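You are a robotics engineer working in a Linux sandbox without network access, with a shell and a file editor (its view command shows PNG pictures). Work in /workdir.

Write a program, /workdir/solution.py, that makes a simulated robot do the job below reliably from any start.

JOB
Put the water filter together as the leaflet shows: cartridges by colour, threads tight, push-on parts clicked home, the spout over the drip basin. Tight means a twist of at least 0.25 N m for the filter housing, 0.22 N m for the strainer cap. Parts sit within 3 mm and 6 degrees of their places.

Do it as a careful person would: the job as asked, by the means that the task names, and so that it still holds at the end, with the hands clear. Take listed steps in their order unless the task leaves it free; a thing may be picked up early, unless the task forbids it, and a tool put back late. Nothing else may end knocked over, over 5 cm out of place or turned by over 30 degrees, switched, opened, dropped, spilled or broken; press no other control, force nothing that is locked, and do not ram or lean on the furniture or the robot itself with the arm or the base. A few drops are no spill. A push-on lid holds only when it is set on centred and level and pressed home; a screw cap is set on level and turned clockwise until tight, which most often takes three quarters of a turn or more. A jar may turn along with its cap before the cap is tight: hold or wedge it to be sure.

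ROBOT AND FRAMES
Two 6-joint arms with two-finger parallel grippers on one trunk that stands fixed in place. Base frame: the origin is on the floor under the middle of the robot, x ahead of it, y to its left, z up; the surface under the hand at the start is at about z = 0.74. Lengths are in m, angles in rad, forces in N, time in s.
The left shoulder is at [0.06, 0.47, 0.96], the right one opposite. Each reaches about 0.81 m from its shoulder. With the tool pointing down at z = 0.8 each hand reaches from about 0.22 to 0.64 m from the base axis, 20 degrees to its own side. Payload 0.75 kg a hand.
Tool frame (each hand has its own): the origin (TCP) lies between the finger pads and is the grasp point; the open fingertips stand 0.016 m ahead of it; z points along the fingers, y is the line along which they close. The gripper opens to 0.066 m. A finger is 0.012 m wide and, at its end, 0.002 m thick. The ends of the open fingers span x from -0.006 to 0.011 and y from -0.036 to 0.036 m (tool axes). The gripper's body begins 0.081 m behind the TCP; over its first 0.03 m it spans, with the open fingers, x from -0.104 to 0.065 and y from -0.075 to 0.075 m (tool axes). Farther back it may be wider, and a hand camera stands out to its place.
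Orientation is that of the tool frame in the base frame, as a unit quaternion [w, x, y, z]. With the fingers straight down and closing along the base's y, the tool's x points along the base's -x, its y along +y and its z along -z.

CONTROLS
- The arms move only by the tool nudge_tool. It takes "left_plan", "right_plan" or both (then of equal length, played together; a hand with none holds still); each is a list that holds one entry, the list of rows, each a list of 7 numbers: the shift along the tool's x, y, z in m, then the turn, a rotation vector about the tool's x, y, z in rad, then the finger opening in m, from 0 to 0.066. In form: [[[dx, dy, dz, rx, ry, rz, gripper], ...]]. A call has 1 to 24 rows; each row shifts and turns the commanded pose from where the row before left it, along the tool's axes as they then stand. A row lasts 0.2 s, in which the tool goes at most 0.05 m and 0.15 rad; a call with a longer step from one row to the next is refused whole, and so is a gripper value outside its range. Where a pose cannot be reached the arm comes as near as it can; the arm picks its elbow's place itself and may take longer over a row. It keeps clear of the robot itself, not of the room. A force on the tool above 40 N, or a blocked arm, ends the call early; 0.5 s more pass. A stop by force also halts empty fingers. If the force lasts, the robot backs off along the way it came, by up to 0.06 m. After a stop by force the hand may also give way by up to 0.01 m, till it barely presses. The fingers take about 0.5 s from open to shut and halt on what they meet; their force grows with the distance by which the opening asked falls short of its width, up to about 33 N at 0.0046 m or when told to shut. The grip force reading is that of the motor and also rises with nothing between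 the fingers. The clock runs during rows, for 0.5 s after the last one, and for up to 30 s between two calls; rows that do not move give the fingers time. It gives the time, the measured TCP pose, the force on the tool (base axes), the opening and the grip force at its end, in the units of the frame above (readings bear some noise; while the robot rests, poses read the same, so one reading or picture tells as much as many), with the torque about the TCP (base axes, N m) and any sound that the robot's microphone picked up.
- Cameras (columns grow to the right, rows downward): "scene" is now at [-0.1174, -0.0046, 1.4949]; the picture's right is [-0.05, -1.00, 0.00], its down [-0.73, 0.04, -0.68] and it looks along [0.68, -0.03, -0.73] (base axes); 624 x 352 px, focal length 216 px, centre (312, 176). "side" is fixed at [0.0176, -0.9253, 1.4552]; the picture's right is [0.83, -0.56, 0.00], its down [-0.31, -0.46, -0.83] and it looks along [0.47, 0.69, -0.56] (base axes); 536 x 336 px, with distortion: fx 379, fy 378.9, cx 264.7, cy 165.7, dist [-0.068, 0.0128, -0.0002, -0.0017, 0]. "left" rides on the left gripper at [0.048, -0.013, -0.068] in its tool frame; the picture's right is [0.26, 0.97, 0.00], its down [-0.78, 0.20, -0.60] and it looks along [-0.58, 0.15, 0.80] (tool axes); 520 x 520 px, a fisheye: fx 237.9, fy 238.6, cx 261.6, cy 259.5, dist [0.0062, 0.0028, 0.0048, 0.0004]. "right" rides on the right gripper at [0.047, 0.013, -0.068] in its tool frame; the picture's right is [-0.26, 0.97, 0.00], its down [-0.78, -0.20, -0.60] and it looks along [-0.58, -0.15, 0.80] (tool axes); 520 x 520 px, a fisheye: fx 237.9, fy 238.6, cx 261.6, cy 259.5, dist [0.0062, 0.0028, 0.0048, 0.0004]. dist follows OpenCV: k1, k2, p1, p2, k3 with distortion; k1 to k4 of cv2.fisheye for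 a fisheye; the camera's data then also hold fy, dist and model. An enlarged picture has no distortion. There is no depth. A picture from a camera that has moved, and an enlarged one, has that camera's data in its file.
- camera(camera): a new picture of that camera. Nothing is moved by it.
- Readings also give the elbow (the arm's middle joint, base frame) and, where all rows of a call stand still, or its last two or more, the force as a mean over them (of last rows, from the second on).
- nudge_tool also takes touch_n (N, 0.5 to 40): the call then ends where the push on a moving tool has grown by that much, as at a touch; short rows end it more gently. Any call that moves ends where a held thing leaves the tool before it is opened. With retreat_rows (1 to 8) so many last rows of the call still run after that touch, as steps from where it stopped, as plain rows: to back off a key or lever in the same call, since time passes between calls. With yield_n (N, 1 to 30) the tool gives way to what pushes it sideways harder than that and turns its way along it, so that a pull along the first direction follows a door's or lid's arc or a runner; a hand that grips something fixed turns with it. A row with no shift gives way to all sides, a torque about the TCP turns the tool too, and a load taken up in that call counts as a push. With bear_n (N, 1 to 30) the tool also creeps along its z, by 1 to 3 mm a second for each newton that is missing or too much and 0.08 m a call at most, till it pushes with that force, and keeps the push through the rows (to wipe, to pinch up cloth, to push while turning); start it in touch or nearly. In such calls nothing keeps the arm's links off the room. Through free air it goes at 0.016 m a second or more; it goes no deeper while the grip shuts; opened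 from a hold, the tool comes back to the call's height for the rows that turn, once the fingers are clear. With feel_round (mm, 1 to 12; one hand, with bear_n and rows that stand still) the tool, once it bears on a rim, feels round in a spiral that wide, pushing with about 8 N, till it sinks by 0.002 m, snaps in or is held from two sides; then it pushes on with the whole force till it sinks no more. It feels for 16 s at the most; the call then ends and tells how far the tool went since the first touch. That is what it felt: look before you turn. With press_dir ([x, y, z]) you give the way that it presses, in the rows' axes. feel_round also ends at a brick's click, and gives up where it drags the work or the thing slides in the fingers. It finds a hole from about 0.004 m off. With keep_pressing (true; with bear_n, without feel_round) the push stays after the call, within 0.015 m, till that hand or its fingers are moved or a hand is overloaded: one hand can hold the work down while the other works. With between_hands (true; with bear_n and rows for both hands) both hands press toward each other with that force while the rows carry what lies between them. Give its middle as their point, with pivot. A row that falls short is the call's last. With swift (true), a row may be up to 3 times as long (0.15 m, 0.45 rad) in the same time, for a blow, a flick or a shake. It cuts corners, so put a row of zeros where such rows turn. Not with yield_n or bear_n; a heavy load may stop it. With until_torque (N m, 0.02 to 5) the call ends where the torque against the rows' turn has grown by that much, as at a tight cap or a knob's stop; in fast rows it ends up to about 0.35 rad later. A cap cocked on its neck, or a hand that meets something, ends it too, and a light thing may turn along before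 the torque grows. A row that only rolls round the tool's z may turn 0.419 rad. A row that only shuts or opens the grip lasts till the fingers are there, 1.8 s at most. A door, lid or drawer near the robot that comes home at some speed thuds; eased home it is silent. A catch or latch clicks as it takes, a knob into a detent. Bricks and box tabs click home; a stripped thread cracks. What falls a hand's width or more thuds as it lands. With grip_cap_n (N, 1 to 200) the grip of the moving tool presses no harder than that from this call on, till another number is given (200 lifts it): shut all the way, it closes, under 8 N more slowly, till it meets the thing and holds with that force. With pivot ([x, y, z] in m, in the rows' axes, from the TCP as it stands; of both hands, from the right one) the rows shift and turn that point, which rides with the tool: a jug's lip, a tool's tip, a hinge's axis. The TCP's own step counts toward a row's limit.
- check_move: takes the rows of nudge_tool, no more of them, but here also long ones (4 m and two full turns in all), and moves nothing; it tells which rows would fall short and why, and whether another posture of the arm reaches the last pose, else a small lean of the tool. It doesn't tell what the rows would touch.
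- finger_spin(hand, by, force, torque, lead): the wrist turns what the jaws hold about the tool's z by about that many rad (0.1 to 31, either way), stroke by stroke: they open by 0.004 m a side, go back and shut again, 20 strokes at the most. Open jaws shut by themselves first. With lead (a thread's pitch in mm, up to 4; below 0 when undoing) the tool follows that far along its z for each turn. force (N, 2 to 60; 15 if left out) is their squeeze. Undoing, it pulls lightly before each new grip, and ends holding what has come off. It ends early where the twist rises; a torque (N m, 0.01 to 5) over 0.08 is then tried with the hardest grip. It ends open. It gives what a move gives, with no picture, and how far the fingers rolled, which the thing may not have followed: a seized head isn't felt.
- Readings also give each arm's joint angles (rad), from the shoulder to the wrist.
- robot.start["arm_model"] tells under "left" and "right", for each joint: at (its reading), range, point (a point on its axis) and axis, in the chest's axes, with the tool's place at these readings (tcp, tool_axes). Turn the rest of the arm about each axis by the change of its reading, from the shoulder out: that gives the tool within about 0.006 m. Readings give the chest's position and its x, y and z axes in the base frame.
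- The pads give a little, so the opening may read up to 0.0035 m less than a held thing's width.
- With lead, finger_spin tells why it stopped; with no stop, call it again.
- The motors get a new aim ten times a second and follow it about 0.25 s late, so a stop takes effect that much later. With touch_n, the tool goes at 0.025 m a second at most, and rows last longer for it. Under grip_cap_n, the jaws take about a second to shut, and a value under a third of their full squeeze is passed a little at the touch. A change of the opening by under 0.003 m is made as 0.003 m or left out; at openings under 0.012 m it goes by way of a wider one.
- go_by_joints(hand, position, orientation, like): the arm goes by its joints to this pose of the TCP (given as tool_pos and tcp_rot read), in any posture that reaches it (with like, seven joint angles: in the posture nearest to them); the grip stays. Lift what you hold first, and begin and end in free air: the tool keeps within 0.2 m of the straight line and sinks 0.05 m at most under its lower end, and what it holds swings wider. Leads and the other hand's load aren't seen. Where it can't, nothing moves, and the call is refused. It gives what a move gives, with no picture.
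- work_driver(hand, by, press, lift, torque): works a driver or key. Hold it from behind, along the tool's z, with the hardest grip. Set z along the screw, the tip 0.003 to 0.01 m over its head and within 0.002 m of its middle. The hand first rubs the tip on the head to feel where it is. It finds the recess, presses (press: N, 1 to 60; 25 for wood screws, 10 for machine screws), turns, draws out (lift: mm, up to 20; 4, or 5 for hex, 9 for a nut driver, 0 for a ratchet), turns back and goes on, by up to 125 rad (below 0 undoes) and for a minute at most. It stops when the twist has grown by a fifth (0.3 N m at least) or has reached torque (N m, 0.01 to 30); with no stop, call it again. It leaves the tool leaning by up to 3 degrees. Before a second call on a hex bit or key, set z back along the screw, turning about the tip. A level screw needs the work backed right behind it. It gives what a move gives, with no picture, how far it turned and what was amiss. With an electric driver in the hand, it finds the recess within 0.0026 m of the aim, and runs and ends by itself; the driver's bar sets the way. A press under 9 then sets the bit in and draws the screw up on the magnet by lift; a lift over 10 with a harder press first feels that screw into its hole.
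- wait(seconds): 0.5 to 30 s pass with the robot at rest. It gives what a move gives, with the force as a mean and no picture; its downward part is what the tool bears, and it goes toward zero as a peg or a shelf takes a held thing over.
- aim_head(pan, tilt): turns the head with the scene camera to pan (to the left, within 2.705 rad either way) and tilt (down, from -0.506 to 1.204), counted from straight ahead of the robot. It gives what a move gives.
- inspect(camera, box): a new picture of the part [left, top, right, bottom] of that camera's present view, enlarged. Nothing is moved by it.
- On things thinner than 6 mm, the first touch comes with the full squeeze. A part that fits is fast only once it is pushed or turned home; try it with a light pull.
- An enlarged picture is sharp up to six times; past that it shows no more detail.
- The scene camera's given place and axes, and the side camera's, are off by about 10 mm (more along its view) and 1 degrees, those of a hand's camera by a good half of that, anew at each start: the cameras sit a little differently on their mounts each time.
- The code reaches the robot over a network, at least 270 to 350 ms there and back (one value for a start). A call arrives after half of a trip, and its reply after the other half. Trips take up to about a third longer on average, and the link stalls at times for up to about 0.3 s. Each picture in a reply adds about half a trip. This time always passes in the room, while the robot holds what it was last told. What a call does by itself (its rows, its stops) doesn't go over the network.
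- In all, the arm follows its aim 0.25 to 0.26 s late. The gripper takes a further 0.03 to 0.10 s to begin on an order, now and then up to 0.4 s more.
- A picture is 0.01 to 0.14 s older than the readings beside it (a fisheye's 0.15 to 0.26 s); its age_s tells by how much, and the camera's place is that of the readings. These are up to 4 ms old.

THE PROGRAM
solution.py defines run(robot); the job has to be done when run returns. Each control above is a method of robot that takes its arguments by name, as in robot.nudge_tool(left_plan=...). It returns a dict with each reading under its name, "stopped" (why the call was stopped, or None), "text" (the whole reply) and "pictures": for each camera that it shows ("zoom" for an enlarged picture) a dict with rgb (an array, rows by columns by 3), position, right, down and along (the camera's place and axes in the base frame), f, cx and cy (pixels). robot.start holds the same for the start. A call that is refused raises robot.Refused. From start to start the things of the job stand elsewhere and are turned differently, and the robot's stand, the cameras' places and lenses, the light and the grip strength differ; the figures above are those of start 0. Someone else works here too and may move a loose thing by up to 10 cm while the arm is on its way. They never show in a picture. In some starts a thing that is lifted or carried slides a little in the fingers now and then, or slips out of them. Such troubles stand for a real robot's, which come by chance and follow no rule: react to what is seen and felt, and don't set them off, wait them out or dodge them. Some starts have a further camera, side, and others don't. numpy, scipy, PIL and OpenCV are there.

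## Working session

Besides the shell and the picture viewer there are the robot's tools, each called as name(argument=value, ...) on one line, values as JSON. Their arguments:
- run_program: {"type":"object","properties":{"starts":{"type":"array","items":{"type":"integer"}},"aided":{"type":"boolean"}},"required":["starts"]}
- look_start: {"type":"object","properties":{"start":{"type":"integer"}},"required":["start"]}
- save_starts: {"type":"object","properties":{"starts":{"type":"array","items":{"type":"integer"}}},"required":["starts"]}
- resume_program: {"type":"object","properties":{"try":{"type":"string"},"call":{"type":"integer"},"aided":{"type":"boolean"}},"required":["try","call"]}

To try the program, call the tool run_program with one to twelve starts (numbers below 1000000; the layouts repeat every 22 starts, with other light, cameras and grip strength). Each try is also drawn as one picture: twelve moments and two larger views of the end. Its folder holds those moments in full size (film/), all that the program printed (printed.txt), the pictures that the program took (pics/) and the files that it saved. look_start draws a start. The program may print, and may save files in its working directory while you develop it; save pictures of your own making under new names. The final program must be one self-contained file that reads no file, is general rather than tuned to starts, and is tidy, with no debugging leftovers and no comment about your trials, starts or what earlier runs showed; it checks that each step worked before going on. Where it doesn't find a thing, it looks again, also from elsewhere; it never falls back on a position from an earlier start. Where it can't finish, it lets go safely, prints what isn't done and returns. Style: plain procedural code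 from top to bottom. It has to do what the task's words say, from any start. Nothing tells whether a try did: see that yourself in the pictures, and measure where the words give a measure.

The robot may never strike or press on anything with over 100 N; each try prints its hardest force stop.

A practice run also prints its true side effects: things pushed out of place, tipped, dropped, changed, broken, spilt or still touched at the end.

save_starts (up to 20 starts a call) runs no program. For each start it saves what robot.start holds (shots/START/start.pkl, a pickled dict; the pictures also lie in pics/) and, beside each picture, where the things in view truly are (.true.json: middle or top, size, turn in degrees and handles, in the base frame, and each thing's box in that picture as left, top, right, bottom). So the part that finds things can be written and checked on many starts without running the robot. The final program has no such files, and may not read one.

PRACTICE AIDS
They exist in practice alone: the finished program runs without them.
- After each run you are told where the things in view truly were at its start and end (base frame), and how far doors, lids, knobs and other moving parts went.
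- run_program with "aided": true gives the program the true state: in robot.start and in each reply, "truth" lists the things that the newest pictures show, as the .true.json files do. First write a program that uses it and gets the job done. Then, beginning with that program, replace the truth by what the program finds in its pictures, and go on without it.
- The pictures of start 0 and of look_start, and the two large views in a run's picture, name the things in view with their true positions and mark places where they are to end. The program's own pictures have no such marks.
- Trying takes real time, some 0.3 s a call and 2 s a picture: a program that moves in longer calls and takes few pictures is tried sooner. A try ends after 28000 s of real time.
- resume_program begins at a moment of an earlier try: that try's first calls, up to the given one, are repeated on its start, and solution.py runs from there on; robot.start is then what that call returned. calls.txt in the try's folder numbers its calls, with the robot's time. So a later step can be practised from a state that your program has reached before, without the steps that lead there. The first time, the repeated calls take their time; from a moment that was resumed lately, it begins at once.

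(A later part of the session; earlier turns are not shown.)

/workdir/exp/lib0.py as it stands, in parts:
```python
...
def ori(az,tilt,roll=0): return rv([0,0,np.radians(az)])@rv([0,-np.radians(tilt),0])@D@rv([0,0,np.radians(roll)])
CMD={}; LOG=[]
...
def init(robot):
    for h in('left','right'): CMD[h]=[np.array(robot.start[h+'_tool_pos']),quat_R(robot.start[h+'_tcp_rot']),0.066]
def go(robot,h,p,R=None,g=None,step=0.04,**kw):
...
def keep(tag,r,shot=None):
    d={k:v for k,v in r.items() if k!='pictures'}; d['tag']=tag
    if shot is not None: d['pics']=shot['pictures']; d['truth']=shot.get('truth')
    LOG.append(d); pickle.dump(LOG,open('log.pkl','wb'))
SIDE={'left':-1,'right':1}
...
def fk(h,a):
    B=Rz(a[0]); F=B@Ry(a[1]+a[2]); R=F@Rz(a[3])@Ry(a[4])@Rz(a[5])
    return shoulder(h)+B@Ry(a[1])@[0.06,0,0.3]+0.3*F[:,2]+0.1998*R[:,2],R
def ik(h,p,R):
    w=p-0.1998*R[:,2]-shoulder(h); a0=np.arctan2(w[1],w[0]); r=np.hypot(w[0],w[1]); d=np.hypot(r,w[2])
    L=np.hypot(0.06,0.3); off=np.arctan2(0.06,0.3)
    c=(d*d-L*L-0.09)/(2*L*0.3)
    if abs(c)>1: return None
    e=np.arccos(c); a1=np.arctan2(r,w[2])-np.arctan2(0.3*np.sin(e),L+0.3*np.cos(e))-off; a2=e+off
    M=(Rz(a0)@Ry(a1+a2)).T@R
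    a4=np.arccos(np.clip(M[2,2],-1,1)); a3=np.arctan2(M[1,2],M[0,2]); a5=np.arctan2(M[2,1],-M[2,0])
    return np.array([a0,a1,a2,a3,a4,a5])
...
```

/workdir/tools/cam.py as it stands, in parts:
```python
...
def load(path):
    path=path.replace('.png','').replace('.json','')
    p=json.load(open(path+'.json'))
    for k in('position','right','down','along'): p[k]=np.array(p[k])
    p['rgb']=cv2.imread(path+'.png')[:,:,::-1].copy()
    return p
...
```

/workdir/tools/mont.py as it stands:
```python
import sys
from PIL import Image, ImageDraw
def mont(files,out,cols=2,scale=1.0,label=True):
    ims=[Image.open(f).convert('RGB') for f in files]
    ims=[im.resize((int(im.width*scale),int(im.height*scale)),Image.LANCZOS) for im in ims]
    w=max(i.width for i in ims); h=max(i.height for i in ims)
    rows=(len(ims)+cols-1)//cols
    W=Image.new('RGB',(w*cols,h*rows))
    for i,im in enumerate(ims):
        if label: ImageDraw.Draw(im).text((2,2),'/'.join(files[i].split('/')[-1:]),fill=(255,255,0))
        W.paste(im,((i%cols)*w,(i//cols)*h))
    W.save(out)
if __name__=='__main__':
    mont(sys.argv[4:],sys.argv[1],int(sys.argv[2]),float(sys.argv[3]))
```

```bash
cd /workdir; ls -l --time-style=full-iso runs/006_start*/{solution.py,film.png} | cut -c30-
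python3 - <<'EOF'
import sys,pickle,numpy as np,cv2
np.set_printoptions(precision=3,suppress=True,linewidth=200)
res=[]
for s in range(22):
    best=[]
    for st in ([s,s+22] if s+22<40 else [s]):
        d=pickle.load(open(f'/workdir/shots/{st}/start.pkl','rb'))
        xs,ys,ws=np.meshgrid(np.arange(0.42,0.68,0.004),np.arange(-0.14,0.14,0.004),np.radians(np.arange(-30,31,1.5)),indexing='ij')
        xs,ys,ws=xs.ravel(),ys.ravel(),ws.ravel()
        # origin: neck 2
        W=[(a,b) for a in(-0.112,-0.075,-0.05) for b in np.linspace(-0.14,0.12,9)]+[(0.035,b) for b in (0.044,-0.044,-0.14,-0.17,-0.21,0.125)]+[(-0.11,-0.22),(-0.075,-0.19)]
        T=[(0.065,b) for b in np.linspace(-0.2,0.12,6)]+[(-0.155,b) for b in np.linspace(-0.2,0.12,6)]+[(a,b) for a in(-0.1,-0.04,0.02) for b in(0.15,-0.245)]
        G=[(0,0.087),(0,0),(0,-0.087)]*3
        tot=0
        for c in('scene','side'):
            p=d['pictures'][c]; im=p['rgb'].astype(np.float32); mx=im.max(2); mn=im.min(2)
            wh=cv2.GaussianBlur(np.clip((mn-70)/50,0,1),(0,0),0.8)
            def look(P,z):
                o=0
                for a,b in P:
                    X=np.stack([xs+np.cos(ws)*a-np.sin(ws)*b,ys+np.sin(ws)*a+np.cos(ws)*b,xs*0+z],1)-p['position']
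                    Z=X@p['along']; u=X@p['right']/Z*p['f']+p['cx']; v=X@p['down']/Z*p['f']+p['cy']
                    o=o+wh[np.clip(v.round().astype(int),0,wh.shape[0]-1),np.clip(u.round().astype(int),0,wh.shape[1]-1)]
                return o
            sc=look(W,0.765)-look(T,0.765)-look(G,0.775)
            if c=='scene': tot=tot+sc
            else: tot=tot+0.3*sc
        i=tot.argmax(); best.append((tot[i],xs[i],ys[i],ws[i]))
    _,x,y,w=max(best)
    def P(a,b): return np.array([x+np.cos(w)*a-np.sin(w)*b,y+np.sin(w)*a+np.cos(w)*b])
    L=np.array([.06,.47]);R=np.array([.06,-.47])
    f=lambda a,b:'%.2f/%.2f'%(np.linalg.norm(P(a,b)-L),np.linalg.norm(P(a,b)-R))
    print(s,'%.3f %.3f %4.0f'%(x,y,np.degrees(w)),'L/R n1',f(0,.087),'n2',f(0,0),'n3',f(0,-.087),'in',f(-.09,.108),'well',f(-.09,.026),'tap',f(-.09,-.087),'sp',f(.018,-.184))
EOF
```

```text
232 1970-01-01 00:00:00.000000000 +0000 runs/006_start0/film.png
652 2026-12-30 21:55:07.154896040 +0000 runs/006_start0/solution.py
153 1970-01-01 00:00:00.000000000 +0000 runs/006_start1/film.png
652 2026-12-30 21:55:07.228638846 +0000 runs/006_start1/solution.py
0 0.560 -0.008    0 L/R n1 0.63/0.74 n2 0.69/0.68 n3 0.75/0.63 in 0.55/0.70 well 0.61/0.64 tap 0.70/0.56 sp 0.84/0.59
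1 0.572 -0.016   -2 L/R n1 0.65/0.75 n2 0.71/0.68 n3 0.77/0.63 in 0.57/0.71 well 0.62/0.64 tap 0.71/0.56 sp 0.85/0.59
2 0.552 -0.088   -3 L/R n1 0.68/0.68 n2 0.74/0.62 n3 0.81/0.57 in 0.60/0.64 well 0.66/0.58 tap 0.75/0.50 sp 0.90/0.54
3 0.568 0.040   -3 L/R n1 0.62/0.79 n2 0.67/0.72 n3 0.72/0.66 in 0.53/0.75 well 0.58/0.68 tap 0.66/0.60 sp 0.80/0.61
4 0.548 0.024    3 L/R n1 0.60/0.76 n2 0.66/0.69 n3 0.73/0.64 in 0.52/0.71 well 0.58/0.65 tap 0.67/0.57 sp 0.81/0.60
5 0.568 0.092   -4 L/R n1 0.59/0.83 n2 0.63/0.76 n3 0.68/0.69 in 0.50/0.80 well 0.54/0.73 tap 0.62/0.63 sp 0.76/0.64
6 0.552 0.024   -2 L/R n1 0.61/0.76 n2 0.66/0.70 n3 0.72/0.64 in 0.53/0.73 well 0.58/0.66 tap 0.66/0.57 sp 0.81/0.59
7 0.564 0.044   -2 L/R n1 0.61/0.79 n2 0.66/0.72 n3 0.72/0.66 in 0.52/0.75 well 0.57/0.68 tap 0.66/0.59 sp 0.80/0.61
8 0.560 0.028    0 L/R n1 0.61/0.77 n2 0.67/0.71 n3 0.73/0.65 in 0.53/0.73 well 0.58/0.67 tap 0.67/0.58 sp 0.81/0.61
9 0.560 0.040   -3 L/R n1 0.61/0.78 n2 0.66/0.71 n3 0.72/0.65 in 0.52/0.75 well 0.57/0.68 tap 0.65/0.59 sp 0.80/0.60
10 0.552 -0.064    2 L/R n1 0.66/0.69 n2 0.73/0.64 n3 0.79/0.59 in 0.59/0.65 well 0.65/0.59 tap 0.74/0.51 sp 0.88/0.56
11 0.552 0.020   -2 L/R n1 0.61/0.76 n2 0.67/0.69 n3 0.73/0.63 in 0.53/0.72 well 0.58/0.66 tap 0.67/0.57 sp 0.81/0.59
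12 0.576 0.024   -2 L/R n1 0.63/0.78 n2 0.68/0.71 n3 0.74/0.66 in 0.54/0.74 well 0.60/0.67 tap 0.68/0.59 sp 0.82/0.61
13 0.556 -0.044   -3 L/R n1 0.66/0.72 n2 0.71/0.65 n3 0.78/0.60 in 0.58/0.68 well 0.63/0.61 tap 0.72/0.53 sp 0.86/0.56
14 0.580 0.084    2 L/R n1 0.60/0.82 n2 0.65/0.76 n3 0.70/0.70 in 0.51/0.79 well 0.56/0.72 tap 0.64/0.63 sp 0.79/0.66
15 0.592 0.044   -2 L/R n1 0.63/0.80 n2 0.68/0.74 n3 0.74/0.68 in 0.55/0.77 well 0.60/0.70 tap 0.67/0.61 sp 0.82/0.64
16 0.568 -0.052   -2 L/R n1 0.67/0.72 n2 0.73/0.66 n3 0.79/0.60 in 0.59/0.68 well 0.65/0.61 tap 0.74/0.53 sp 0.88/0.57
17 0.560 0.032    0 L/R n1 0.61/0.77 n2 0.66/0.71 n3 0.72/0.65 in 0.53/0.73 well 0.58/0.67 tap 0.67/0.58 sp 0.81/0.61
18 0.568 0.032    0 L/R n1 0.62/0.78 n2 0.67/0.71 n3 0.73/0.66 in 0.53/0.74 well 0.59/0.67 tap 0.67/0.59 sp 0.81/0.61
19 0.568 0.036    0 L/R n1 0.62/0.78 n2 0.67/0.72 n3 0.73/0.66 in 0.53/0.74 well 0.58/0.68 tap 0.67/0.59 sp 0.81/0.62
20 0.576 0.036   -2 L/R n1 0.62/0.79 n2 0.67/0.72 n3 0.73/0.66 in 0.54/0.75 well 0.59/0.68 tap 0.67/0.60 sp 0.81/0.62
21 0.576 0.040   -2 L/R n1 0.62/0.79 n2 0.67/0.73 n3 0.73/0.67 in 0.53/0.75 well 0.59/0.69 tap 0.67/0.60 sp 0.81/0.62
```

```bash
cd /workdir
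sed -i 's/\[0.06,0,0.3\]/[0.05955,0,0.3]/; s/np.hypot(0.06,0.3)/np.hypot(0.05955,0.3)/; s/np.arctan2(0.06,0.3)/np.arctan2(0.05955,0.3)/' exp/lib0.py
cat exp/lib0.py - > solution.py <<'EOF'
def run(robot):
    init(robot); rng=np.random.default_rng(1)
    def park(h): go(robot,h,[0.27,-0.62*SIDE[h],1.1],ori(-35*SIDE[h],0))
    park('left'); park('right')
    r=robot.aim_head(pan=0,tilt=0.87)
    s=robot.camera(camera='scene'); p=s['pictures']['scene']
    d=np.array([0.52,-0.05,0.765])-p['position']; c=np.array([d@p['right'],d@p['down']])/(d@p['along'])*p['f']+[p['cx'],p['cy']]
    w=624*p['f']/1300; hh=352*p['f']/1300
    keep('scene',r,robot.inspect(camera='scene',box=[c[0]-w/2,c[1]-hh/2,c[0]+w/2,c[1]+hh/2]))
    for h in('right','left'):
        sg=SIDE[h]
        for p,az,t,ro in [([0.44,-0.06,0.93],0,0,0),([0.42,-0.10,0.88],30,0,0),([0.54,-0.06,0.93],40,30,0),([0.58,-0.04,0.96],20,40,0),([0.56,0.0,0.95],70,45,0),([0.55,0.03,1.0],45,55,0),
                   ([0.5,-0.22,0.95],90,0,0),([0.52,-0.2,0.95],90,25,0),([0.40,-0.2,1.0],30,10,0),([0.32,-0.15,0.96],20,-15,0),([0.30,-0.25,1.0],30,10,0),([0.46,-0.33,1.02],80,15,0),([0.50,-0.10,1.0],40,20,60),([0.50,-0.10,1.0],40,20,-60),([0.52,-0.08,0.98],20,30,130),([0.52,-0.08,0.98],60,30,-130),([0.44,-0.06,0.93],0,0,0)]:
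            p=np.array([p[0],p[1] if sg>0 else -p[1]-0.04,p[2]+(0 if sg>0 else 0.0)]); R=ori(az*sg,t,ro*sg)
            if ik(h,p,R) is None: print('skip',h,p); continue
            a=ik(h,*CMD[h][:2]); b=ik(h,p,R); n=int(np.ceil(np.abs(b-a).max()/0.5))
            for k in range(1,n+1): r=go(robot,h,*fk(h,a+(b-a)*k/n))
            keep(h,r,robot.camera(camera=h))
        r=go(robot,h,[0.42,-0.1*sg,0.97],ori(0,0))
        for g in (0.04,0.02,0.0):
            go(robot,h,CMD[h][0],g=g); r=go(robot,h,CMD[h][0],g=g); keep(h+'grip',r,robot.camera(camera=h))
        go(robot,h,CMD[h][0],g=0.066)
        park(h)
    r=go(robot,'right',[0.40,-0.08,1.0],ori(0,0),0.04)
    for p,az,t in (([0.40,0.12,1.0],-90,50),([0.44,0.10,1.12],-100,40)):
        r=go(robot,'left',p,ori(az,t),0.066)
        keep('see',r,robot.camera(camera='left'))
        keep('see',r,robot.inspect(camera='left',box=[130,130,390,390]))
EOF
```

```text
(no output)
```

run_program(starts=[0,1,8])

```text
start 0: the program ran to its end; ended at 245 s after 184 calls; force stops 0; side effects: none; picture: runs/007_start0/film.png
truly, at the start (base frame, m): seal ring middle [0.36, -0.266, 0.759], turned -89.0 degrees; sediment cartridge middle [0.466, 0.286, 0.784], turned -164.0 degrees; seal ring middle [0.362, -0.344, 0.759], turned -89.0 degrees; carbon cartridge middle [0.547, 0.435, 0.784], turned -25.0 degrees; seal ring middle [0.363, -0.422, 0.759], turned -89.0 degrees; membrane cartridge middle [0.427, 0.216, 0.784], turned 93.0 degrees; gauze strainer middle [0.359, -0.028, 0.756], turned 110.0 degrees; drip basin middle [0.522, -0.328, 0.75], turned 51.0 degrees; drip grid middle [0.55, -0.577, 0.75], turned -49.0 degrees; filter housing middle [0.668, 0.228, 0.769], turned 2.0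 degrees; filter housing middle [0.801, 0.436, 0.769], turned 69.0 degrees; filter housing middle [0.375, 0.097, 0.769], turned -141.0 degrees; strainer cap middle [0.384, 0.298, 0.754], turned 160.0 degrees; inlet elbow middle [0.557, 0.224, 0.75], turned -24.0 degrees; tap knob middle [0.69, -0.135, 0.751], turned 136.0 degrees; swan-neck spout middle [0.672, -0.402, 0.835], turned -2.0 degrees
truly, at the end (base frame, m): seal ring middle [0.36, -0.266, 0.759], turned -89.0 degrees; sediment cartridge middle [0.466, 0.286, 0.784], turned -164.0 degrees; seal ring middle [0.362, -0.344, 0.759], turned -89.0 degrees; carbon cartridge middle [0.547, 0.435, 0.784], turned -25.0 degrees; seal ring middle [0.363, -0.422, 0.759], turned -89.0 degrees; membrane cartridge middle [0.427, 0.216, 0.784], turned 93.0 degrees; gauze strainer middle [0.359, -0.028, 0.756], turned 110.0 degrees; drip basin middle [0.522, -0.328, 0.75], turned 51.0 degrees; drip grid middle [0.55, -0.577, 0.75], turned -49.0 degrees; filter housing middle [0.668, 0.228, 0.769], turned 2.0 degrees; filter housing middle [0.801, 0.436, 0.769], turned 69.0 degrees; filter housing middle [0.375, 0.097, 0.769], turned -141.0 degrees; strainer cap middle [0.384, 0.298, 0.754], turned 160.0 degrees; inlet elbow middle [0.557, 0.224, 0.75], turned -24.0 degrees; tap knob middle [0.69, -0.135, 0.751], turned 136.0 degrees; swan-neck spout middle [0.672, -0.402, 0.835], turned -2.0 degrees
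  1.2 -0.9] deg [ 0.3  0.1 -0.1] F [5.3, -4.0, 2.9] None []
left cmd [0.5197 0.0403 0.9785] err mm [-1.4 -3.2 -3.7] deg [ 0.2  0.5 -0.1] F [-7.5, 6.4, -2.0] None []
left cmd [0.5194 0.0405 0.9773] err mm [-1.5 -4.  -3.9] deg [0.1 0.6 0.1] F [1.3, -1.6, 1.5] None []
left cmd [0.5192 0.0406 0.9764] err mm [-2.2 -4.2 -4.2] deg [0.4 0.7 0.1] F [-3.0, -0.1, 0.1] None []
left cmd [0.519  0.0406 0.9758] err mm [-1.2 -3.9 -4.8] deg [ 0.4  0.6 -0. ] F [3.6, -3.7, 1.9] None []
left cmd [0.5189 0.0406 0.9755] err mm [-1.9 -4.2 -6.5] deg [0.5 0.8 0.1] F [-3.9, 2.8, -2.0] None []
left cmd [0.5189 0.0406 0.9755] err mm [-0.9 -3.8 -9.6] deg [ 0.4  0.7 -0.2] F [8.0, -9.5, 1.9] None []
left cmd [0.5189 0.0405 0.9758] err mm [ -1.7  -2.8 -14.4] deg [ 0.8  1.1 -0. ] F [1.9, -3.6, -1.7] None []
left cmd [0.519  0.0404 0.9764] err mm [ -1.2  -3.5 -12.5] deg [ 0.8  0.9 -0.1] F [11.5, -11.4, 1.7] None []
left cmd [0.5192 0.0402 0.9773] err mm [ -1.1  -2.4 -12.9] deg [0.9 1.3 0.3] F [-4.1, 3.0, -2.8] None []
left cmd [0.5196 0.0401 0.9785] err mm [ -1.3  -4.3 -13.5] deg [ 0.9  1.  -0.1] F [4.5, -4.6, -1.2] None []
left cmd [0.52 0.04 0.98] err mm [ -1.5  -4.7 -14.6] deg [ 0.7  1.  -0.2] F [7.7, -7.6, -0.6] None []
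skip left [0.44 0.02 0.93]
left cmd [0.42 0.1  0.97] err mm [ 86.6 -55.5  -5.9] deg [-20.1  30.5 146.2] F [-2.2, 2.3, -3.2] None []
left cmd [0.42 0.1  0.97] err mm [ 87.7 -55.8  -5. ] deg [-20.4  30.7 146.2] F [8.3, -6.4, 0.1] None []
left cmd [0.42 0.1  0.97] err mm [ 87.8 -55.8  -4.7] deg [-20.4  30.7 146.2] F [6.2, -5.7, 0.1] None []
left cmd [0.42 0.1  0.97] err mm [ 87.4 -56.2  -4.1] deg [-20.4  30.9 146.2] F [3.0, -3.8, -2.2] None []
left cmd [0.42 0.1  0.97] err mm [ 87.5 -56.2  -3.8] deg [-20.6  30.9 146.2] F [3.2, -2.6, -2.0] None []
left cmd [0.42 0.1  0.97] err mm [ 87.  -55.8  -1.7] deg [-20.2  30.8 145.9] F [-5.4, 3.6, -3.6] None []
left cmd [0.42 0.1  0.97] err mm [ 87.1 -55.8  -1.4] deg [-20.4  30.8 145.7] F [-4.4, 2.8, -2.1] None []
left cmd [0.42 0.1  0.97] err mm [ 88.3 -56.5  -1.1] deg [-20.8  31.  145.8] F [3.2, -3.2, -1.0] None []
left cmd [0.27 0.62 1.1 ] err mm [ 217.8 -630.6  -77.1] deg [-26.2  21.8 116.2] F [-4.9, 5.6, -1.1] None []
right cmd [ 0.4  -0.08  1.  ] err mm [-0.4 -3.3 -0.8] deg [ 0.3  0.7 -0.2] F [-8.2, -9.5, -3.9] None []
left cmd [0.4  0.12 1.  ] err mm [  88.2 -128.2   18.7] deg [ 24.1 -79.  -92. ] F [-5.1, 4.6, -1.0] None []
left cmd [0.44 0.1  1.12] err mm [-66.7 -70.7 -78.1] deg [ 24.6 -78.4 -92.2] F [4.2, -10.9, 2.2] None []

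start 1: the program ran to its end; ended at 254 s after 184 calls; force stops 0; side effects: none; picture: runs/007_start1/film.png
truly, at the start (base frame, m): seal ring middle [0.459, -0.308, 0.759], turned -89.0 degrees; sediment cartridge middle [0.624, 0.27, 0.784], turned 176.0 degrees; seal ring middle [0.46, -0.386, 0.759], turned -89.0 degrees; carbon cartridge middle [0.519, 0.363, 0.784], turned 113.0 degrees; seal ring middle [0.461, -0.464, 0.759], turned -89.0 degrees; membrane cartridge middle [0.549, 0.167, 0.784], turned -169.0 degrees; gauze strainer middle [0.558, 0.26, 0.756], turned 71.0 degrees; drip basin middle [0.588, -0.352, 0.75], turned -87.0 degrees; drip grid middle [0.267, -0.248, 0.75], turned 167.0 degrees; filter housing middle [0.282, 0.119, 0.769], turned 99.0 degrees; filter housing middle [0.714, 0.446, 0.769], turned -141.0 degrees; filter housing middle [0.271, 0.303, 0.769], turned -76.0 degrees; strainer cap middle [0.309, -0.012, 0.754], turned -65.0 degrees; inlet elbow middle [0.677, 0.178, 0.75], turned 99.0 degrees; tap knob middle [0.57, -0.464, 0.751], turned 28.0 degrees; swan-neck spout middle [0.705, -0.397, 0.835], turned -15.0 degrees
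truly, at the end (base frame, m): seal ring middle [0.459, -0.308, 0.759], turned -89.0 degrees; sediment cartridge middle [0.624, 0.27, 0.784], turned 176.0 degrees; seal ring middle [0.46, -0.386, 0.759], turned -89.0 degrees; carbon cartridge middle [0.519, 0.363, 0.784], turned 113.0 degrees; seal ring middle [0.461, -0.464, 0.759], turned -89.0 degrees; membrane cartridge middle [0.549, 0.167, 0.784], turned -169.0 degrees; gauze strainer middle [0.558, 0.26, 0.756], turned 71.0 degrees; drip basin middle [0.588, -0.352, 0.75], turned -87.0 degrees; drip grid middle [0.267, -0.248, 0.75], turned 167.0 degrees; filter housing middle [0.282, 0.119, 0.769], turned 99.0 degrees; filter housing middle [0.714, 0.446, 0.769], turned -141.0 degrees; filter housing middle [0.271, 0.303, 0.769], turned -76.0 degrees; strainer cap middle [0.309, -0.012, 0.754], turned -65.0 degrees; inlet elbow middle [0.677, 0.178, 0.75], turned 99.0 degrees; tap knob middle [0.57, -0.464, 0.751], turned 28.0 degrees; swan-neck spout middle [0.705, -0.397, 0.835], turned -15.0 degrees
98] err mm [3.7 2.4 0.7] deg [ 0.2  0.2 -0.1] F [1.4, 0.2, 2.1] None []
left cmd [0.5197 0.0403 0.9785] err mm [-1.6 -2.4 -1.5] deg [ 0.2  0.4 -0.1] F [-2.7, 1.8, 0.2] None []
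left cmd [0.5194 0.0405 0.9773] err mm [-1.8 -3.1 -4. ] deg [0.1 0.4 0. ] F [4.6, -5.1, 2.3] None []
left cmd [0.5192 0.0406 0.9764] err mm [-1.9 -2.9 -3.6] deg [0.5 0.4 0. ] F [-8.6, 8.0, -2.8] None []
left cmd [0.519  0.0406 0.9758] err mm [-1.5 -3.5 -2.8] deg [0.2 0.5 0.2] F [-4.1, 2.7, -0.9] None []
left cmd [0.5189 0.0406 0.9755] err mm [-1.6 -3.4 -4.8] deg [ 0.2  0.5 -0.2] F [3.9, -4.3, 0.2] None []
left cmd [0.5189 0.0406 0.9755] err mm [-1.9 -2.9 -7.8] deg [ 0.5  0.9 -0.2] F [-1.3, 0.5, -1.0] None []
left cmd [0.5189 0.0405 0.9758] err mm [-1.8 -3.2 -8.4] deg [ 0.4  0.8 -0.1] F [2.3, -3.4, -0.2] None []
left cmd [0.519  0.0404 0.9764] err mm [-1.6 -2.2 -8.5] deg [ 0.7  1.  -0. ] F [-2.4, 2.5, -2.1] None []
left cmd [0.5192 0.0402 0.9773] err mm [ -2.6  -2.6 -13.2] deg [0.9 1.1 0.1] F [2.5, -2.0, -1.5] None []
left cmd [0.5196 0.0401 0.9785] err mm [ -2.2  -2.8 -12.6] deg [0.8 1.1 0.2] F [-1.0, 0.1, -2.5] None []
left cmd [0.52 0.04 0.98] err mm [ -1.6  -2.7 -10.6] deg [ 0.8  1.1 -0.1] F [-3.9, 4.6, -3.4] None []
skip left [0.44 0.02 0.93]
left cmd [0.42 0.1  0.97] err mm [ 87.4 -55.7  -5.7] deg [-20.6  30.7 146.1] F [0.8, -1.8, -2.7] None []
left cmd [0.42 0.1  0.97] err mm [ 87.2 -56.   -5.2] deg [-20.4  31.  145.9] F [2.0, -1.1, -2.1] None []
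left cmd [0.42 0.1  0.97] err mm [ 87.  -55.7  -4.6] deg [-20.4  31.  145.9] F [0.4, -0.6, -2.6] None []
left cmd [0.42 0.1  0.97] err mm [ 87.3 -55.3  -2.7] deg [-20.4  30.8 145.8] F [-3.2, 2.8, -3.4] None []
left cmd [0.42 0.1  0.97] err mm [ 87.4 -55.3  -2.3] deg [-20.5  30.8 145.8] F [-2.8, 2.8, -3.4] None []
left cmd [0.42 0.1  0.97] err mm [ 88.  -56.2  -1.2] deg [-20.9  31.1 145.7] F [8.0, -6.6, 0.1] None []
left cmd [0.42 0.1  0.97] err mm [ 88.  -56.1  -1.1] deg [-20.9  31.1 145.7] F [6.7, -6.9, 0.7] None []
left cmd [0.42 0.1  0.97] err mm [ 87.2 -55.2  -1.2] deg [-20.5  30.8 145.6] F [-1.0, 0.3, -1.7] None []
left cmd [0.27 0.62 1.1 ] err mm [ 215.5 -631.3  -77.2] deg [-25.6  22.1 116.3] F [-3.7, 3.6, 0.4] None []
right cmd [ 0.4  -0.08  1.  ] err mm [-0.3 -2.9  0.1] deg [ 0.   0.5 -0.1] F [-7.9, -9.3, -4.5] None []
left cmd [0.4  0.12 1.  ] err mm [  86.9 -130.4   22.9] deg [ 23.8 -78.5 -90.2] F [-0.9, 0.6, -0.1] None []
left cmd [0.44 0.1  1.12] err mm [-56.4 -63.6 -72.8] deg [ 25.8 -77.6 -89.1] F [7.0, -7.8, 1.6] None []

start 8: the program ran to its end; ended at 266 s after 184 calls; force stops 1, the hardest at 40 N; side effects: none; picture: runs/007_start8/film.png
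truly, at the start (base frame, m): seal ring middle [0.438, -0.31, 0.759], turned -114.0 degrees; sediment cartridge middle [0.574, 0.299, 0.784], turned -91.0 degrees; seal ring middle [0.406, -0.381, 0.759], turned -114.0 degrees; carbon cartridge middle [0.463, 0.459, 0.784], turned 112.0 degrees; seal ring middle [0.374, -0.452, 0.759], turned -114.0 degrees; membrane cartridge middle [0.575, 0.241, 0.784], turned 107.0 degrees; gauze strainer middle [0.336, 0.219, 0.756], turned -169.0 degrees; drip basin middle [0.556, -0.279, 0.75], turned -82.0 degrees; drip grid middle [0.755, -0.499, 0.75], turned 84.0 degrees; filter housing middle [0.667, 0.164, 0.769], turned 89.0 degrees; filter housing middle [0.653, 0.478, 0.769], turned 127.0 degrees; filter housing middle [0.557, 0.404, 0.769], turned -61.0 degrees; strainer cap middle [0.505, 0.235, 0.754], turned 78.0 degrees; inlet elbow middle [0.394, 0.331, 0.75], turned -79.0 degrees; tap knob middle [0.292, -0.059, 0.751], turned -2.0 degrees; swan-neck spout middle [0.67, -0.359, 0.835], turned 4.0 degrees
truly, at the end (base frame, m): seal ring middle [0.438, -0.31, 0.759], turned -114.0 degrees; sediment cartridge middle [0.574, 0.299, 0.784], turned -91.0 degrees; seal ring middle [0.406, -0.381, 0.759], turned -114.0 degrees; carbon cartridge middle [0.463, 0.459, 0.784], turned 112.0 degrees; seal ring middle [0.374, -0.452, 0.759], turned -114.0 degrees; membrane cartridge middle [0.575, 0.241, 0.784], turned 107.0 degrees; gauze strainer middle [0.336, 0.219, 0.756], turned -169.0 degrees; drip basin middle [0.556, -0.279, 0.75], turned -82.0 degrees; drip grid middle [0.755, -0.499, 0.75], turned 84.0 degrees; filter housing middle [0.667, 0.164, 0.769], turned 89.0 degrees; filter housing middle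 [0.653, 0.478, 0.769], turned 127.0 degrees; filter housing middle [0.557, 0.404, 0.769], turned -61.0 degrees; strainer cap middle [0.505, 0.235, 0.754], turned 78.0 degrees; inlet elbow middle [0.394, 0.331, 0.75], turned -79.0 degrees; tap knob middle [0.292, -0.059, 0.751], turned -2.0 degrees; swan-neck spout middle [0.67, -0.359, 0.835], turned 4.0 degrees
[]
left cmd [0.5194 0.0405 0.9773] err mm [-0.8 -1.6 -1.2] deg [0.1 0.6 0.4] F [-11.3, 10.9, -3.6] None []
left cmd [0.5192 0.0406 0.9764] err mm [ 0.4 -0.8 -6.3] deg [0.2 0.7 0.3] F [1.7, -3.5, 0.5] None []
left cmd [0.519  0.0406 0.9758] err mm [-1.6 -0.7 -7.9] deg [0.6 1.  0.2] F [-8.0, 7.4, -4.0] None []
left cmd [0.5189 0.0406 0.9755] err mm [-1.4 -1.9 -8.5] deg [0.3 1.  0.1] F [-2.8, 1.0, -2.4] None []
left cmd [0.5189 0.0406 0.9755] err mm [-0.9 -1.6 -8.4] deg [0.5 0.9 0.2] F [-5.5, 2.4, -2.6] None []
left cmd [0.5189 0.0405 0.9758] err mm [-0.2 -1.9 -8.4] deg [0.6 0.8 0.2] F [-2.1, 1.1, -2.2] None []
left cmd [0.519  0.0404 0.9764] err mm [ 0.2 -1.9 -9.3] deg [0.5 1.  0.2] F [0.8, -1.1, -1.0] None []
left cmd [0.5192 0.0402 0.9773] err mm [ 0.4 -2.9 -9.5] deg [0.5 0.8 0.4] F [8.6, -8.2, 1.0] None []
left cmd [0.5196 0.0401 0.9785] err mm [ -0.3  -2.5 -12. ] deg [0.6 1.2 0.2] F [11.5, -10.6, 1.4] None []
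left cmd [0.52 0.04 0.98] err mm [  0.3  -1.1 -13.1] deg [0.8 1.2 0.1] F [12.9, -11.7, 1.9] None []
skip left [0.44 0.02 0.93]
left cmd [0.42 0.1  0.97] err mm [ 88.6 -55.4  -3.9] deg [-20.9  31.2 145.9] F [6.5, -6.5, -0.9] None []
left cmd [0.42 0.1  0.97] err mm [ 88.5 -54.5  -4.2] deg [-20.7  30.9 146. ] F [6.9, -3.6, -1.1] None []
left cmd [0.42 0.1  0.97] err mm [ 88.5 -54.5  -4. ] deg [-20.7  30.9 146. ] F [5.3, -4.0, -1.7] None []
left cmd [0.42 0.1  0.97] err mm [ 88.7 -54.2  -3.7] deg [-20.9  30.7 145.9] F [6.2, -6.6, 0.1] None []
left cmd [0.42 0.1  0.97] err mm [ 88.6 -54.5  -3.5] deg [-20.9  30.7 145.9] F [6.8, -6.1, -0.6] None []
left cmd [0.42 0.1  0.97] err mm [ 88.6 -55.   -3.8] deg [-21.   31.1 145.9] F [13.6, -11.4, 1.6] None []
left cmd [0.42 0.1  0.97] err mm [ 88.6 -54.9  -3.7] deg [-21.   31.1 145.9] F [12.6, -10.9, 1.7] None []
left cmd [0.42 0.1  0.97] err mm [ 87.2 -54.1  -3.7] deg [-20.4  31.  146. ] F [1.0, -0.9, -1.9] None []
left cmd [0.27 0.62 1.1 ] err mm [ 213.9 -633.1  -73.9] deg [-26.2  22.1 116.5] F [-2.7, 3.8, -0.4] None []
right cmd [ 0.4  -0.08  1.  ] err mm [ 0.9 -1.8  2.5] deg [-0.2  0.3 -0.3] F [-10.8, -11.5, -4.7] None []
left cmd [0.4  0.12 1.  ] err mm [  88.5 -128.1   21.3] deg [ 24.4 -77.9 -90. ] F [-6.7, 5.8, -0.7] None []
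left cmd [0.44 0.1  1.12] err mm [-17.8 -39.  -71.9] deg [ 29.  -75.3 -84.2] F [-6.0, 8.0, -3.0] stopped in row 4 (right hand): the force on the tool passed its limit at 40 N (the readings are from after the stop) (hand on the other arm); the commanded pose is now the measured one []
```

```bash
cd /workdir; ls runs; python3 tools/mont.py view/a.png 6 0.6 $(ls runs/007_start0/pics/*right.png | grep -v 000_) $(ls runs/007_start0/pics/*.png | tail -4)
```

```text
003_start0
004_start1
004_start2
005_start0
006_start0
006_start1
007_start0
007_start1
007_start8
```

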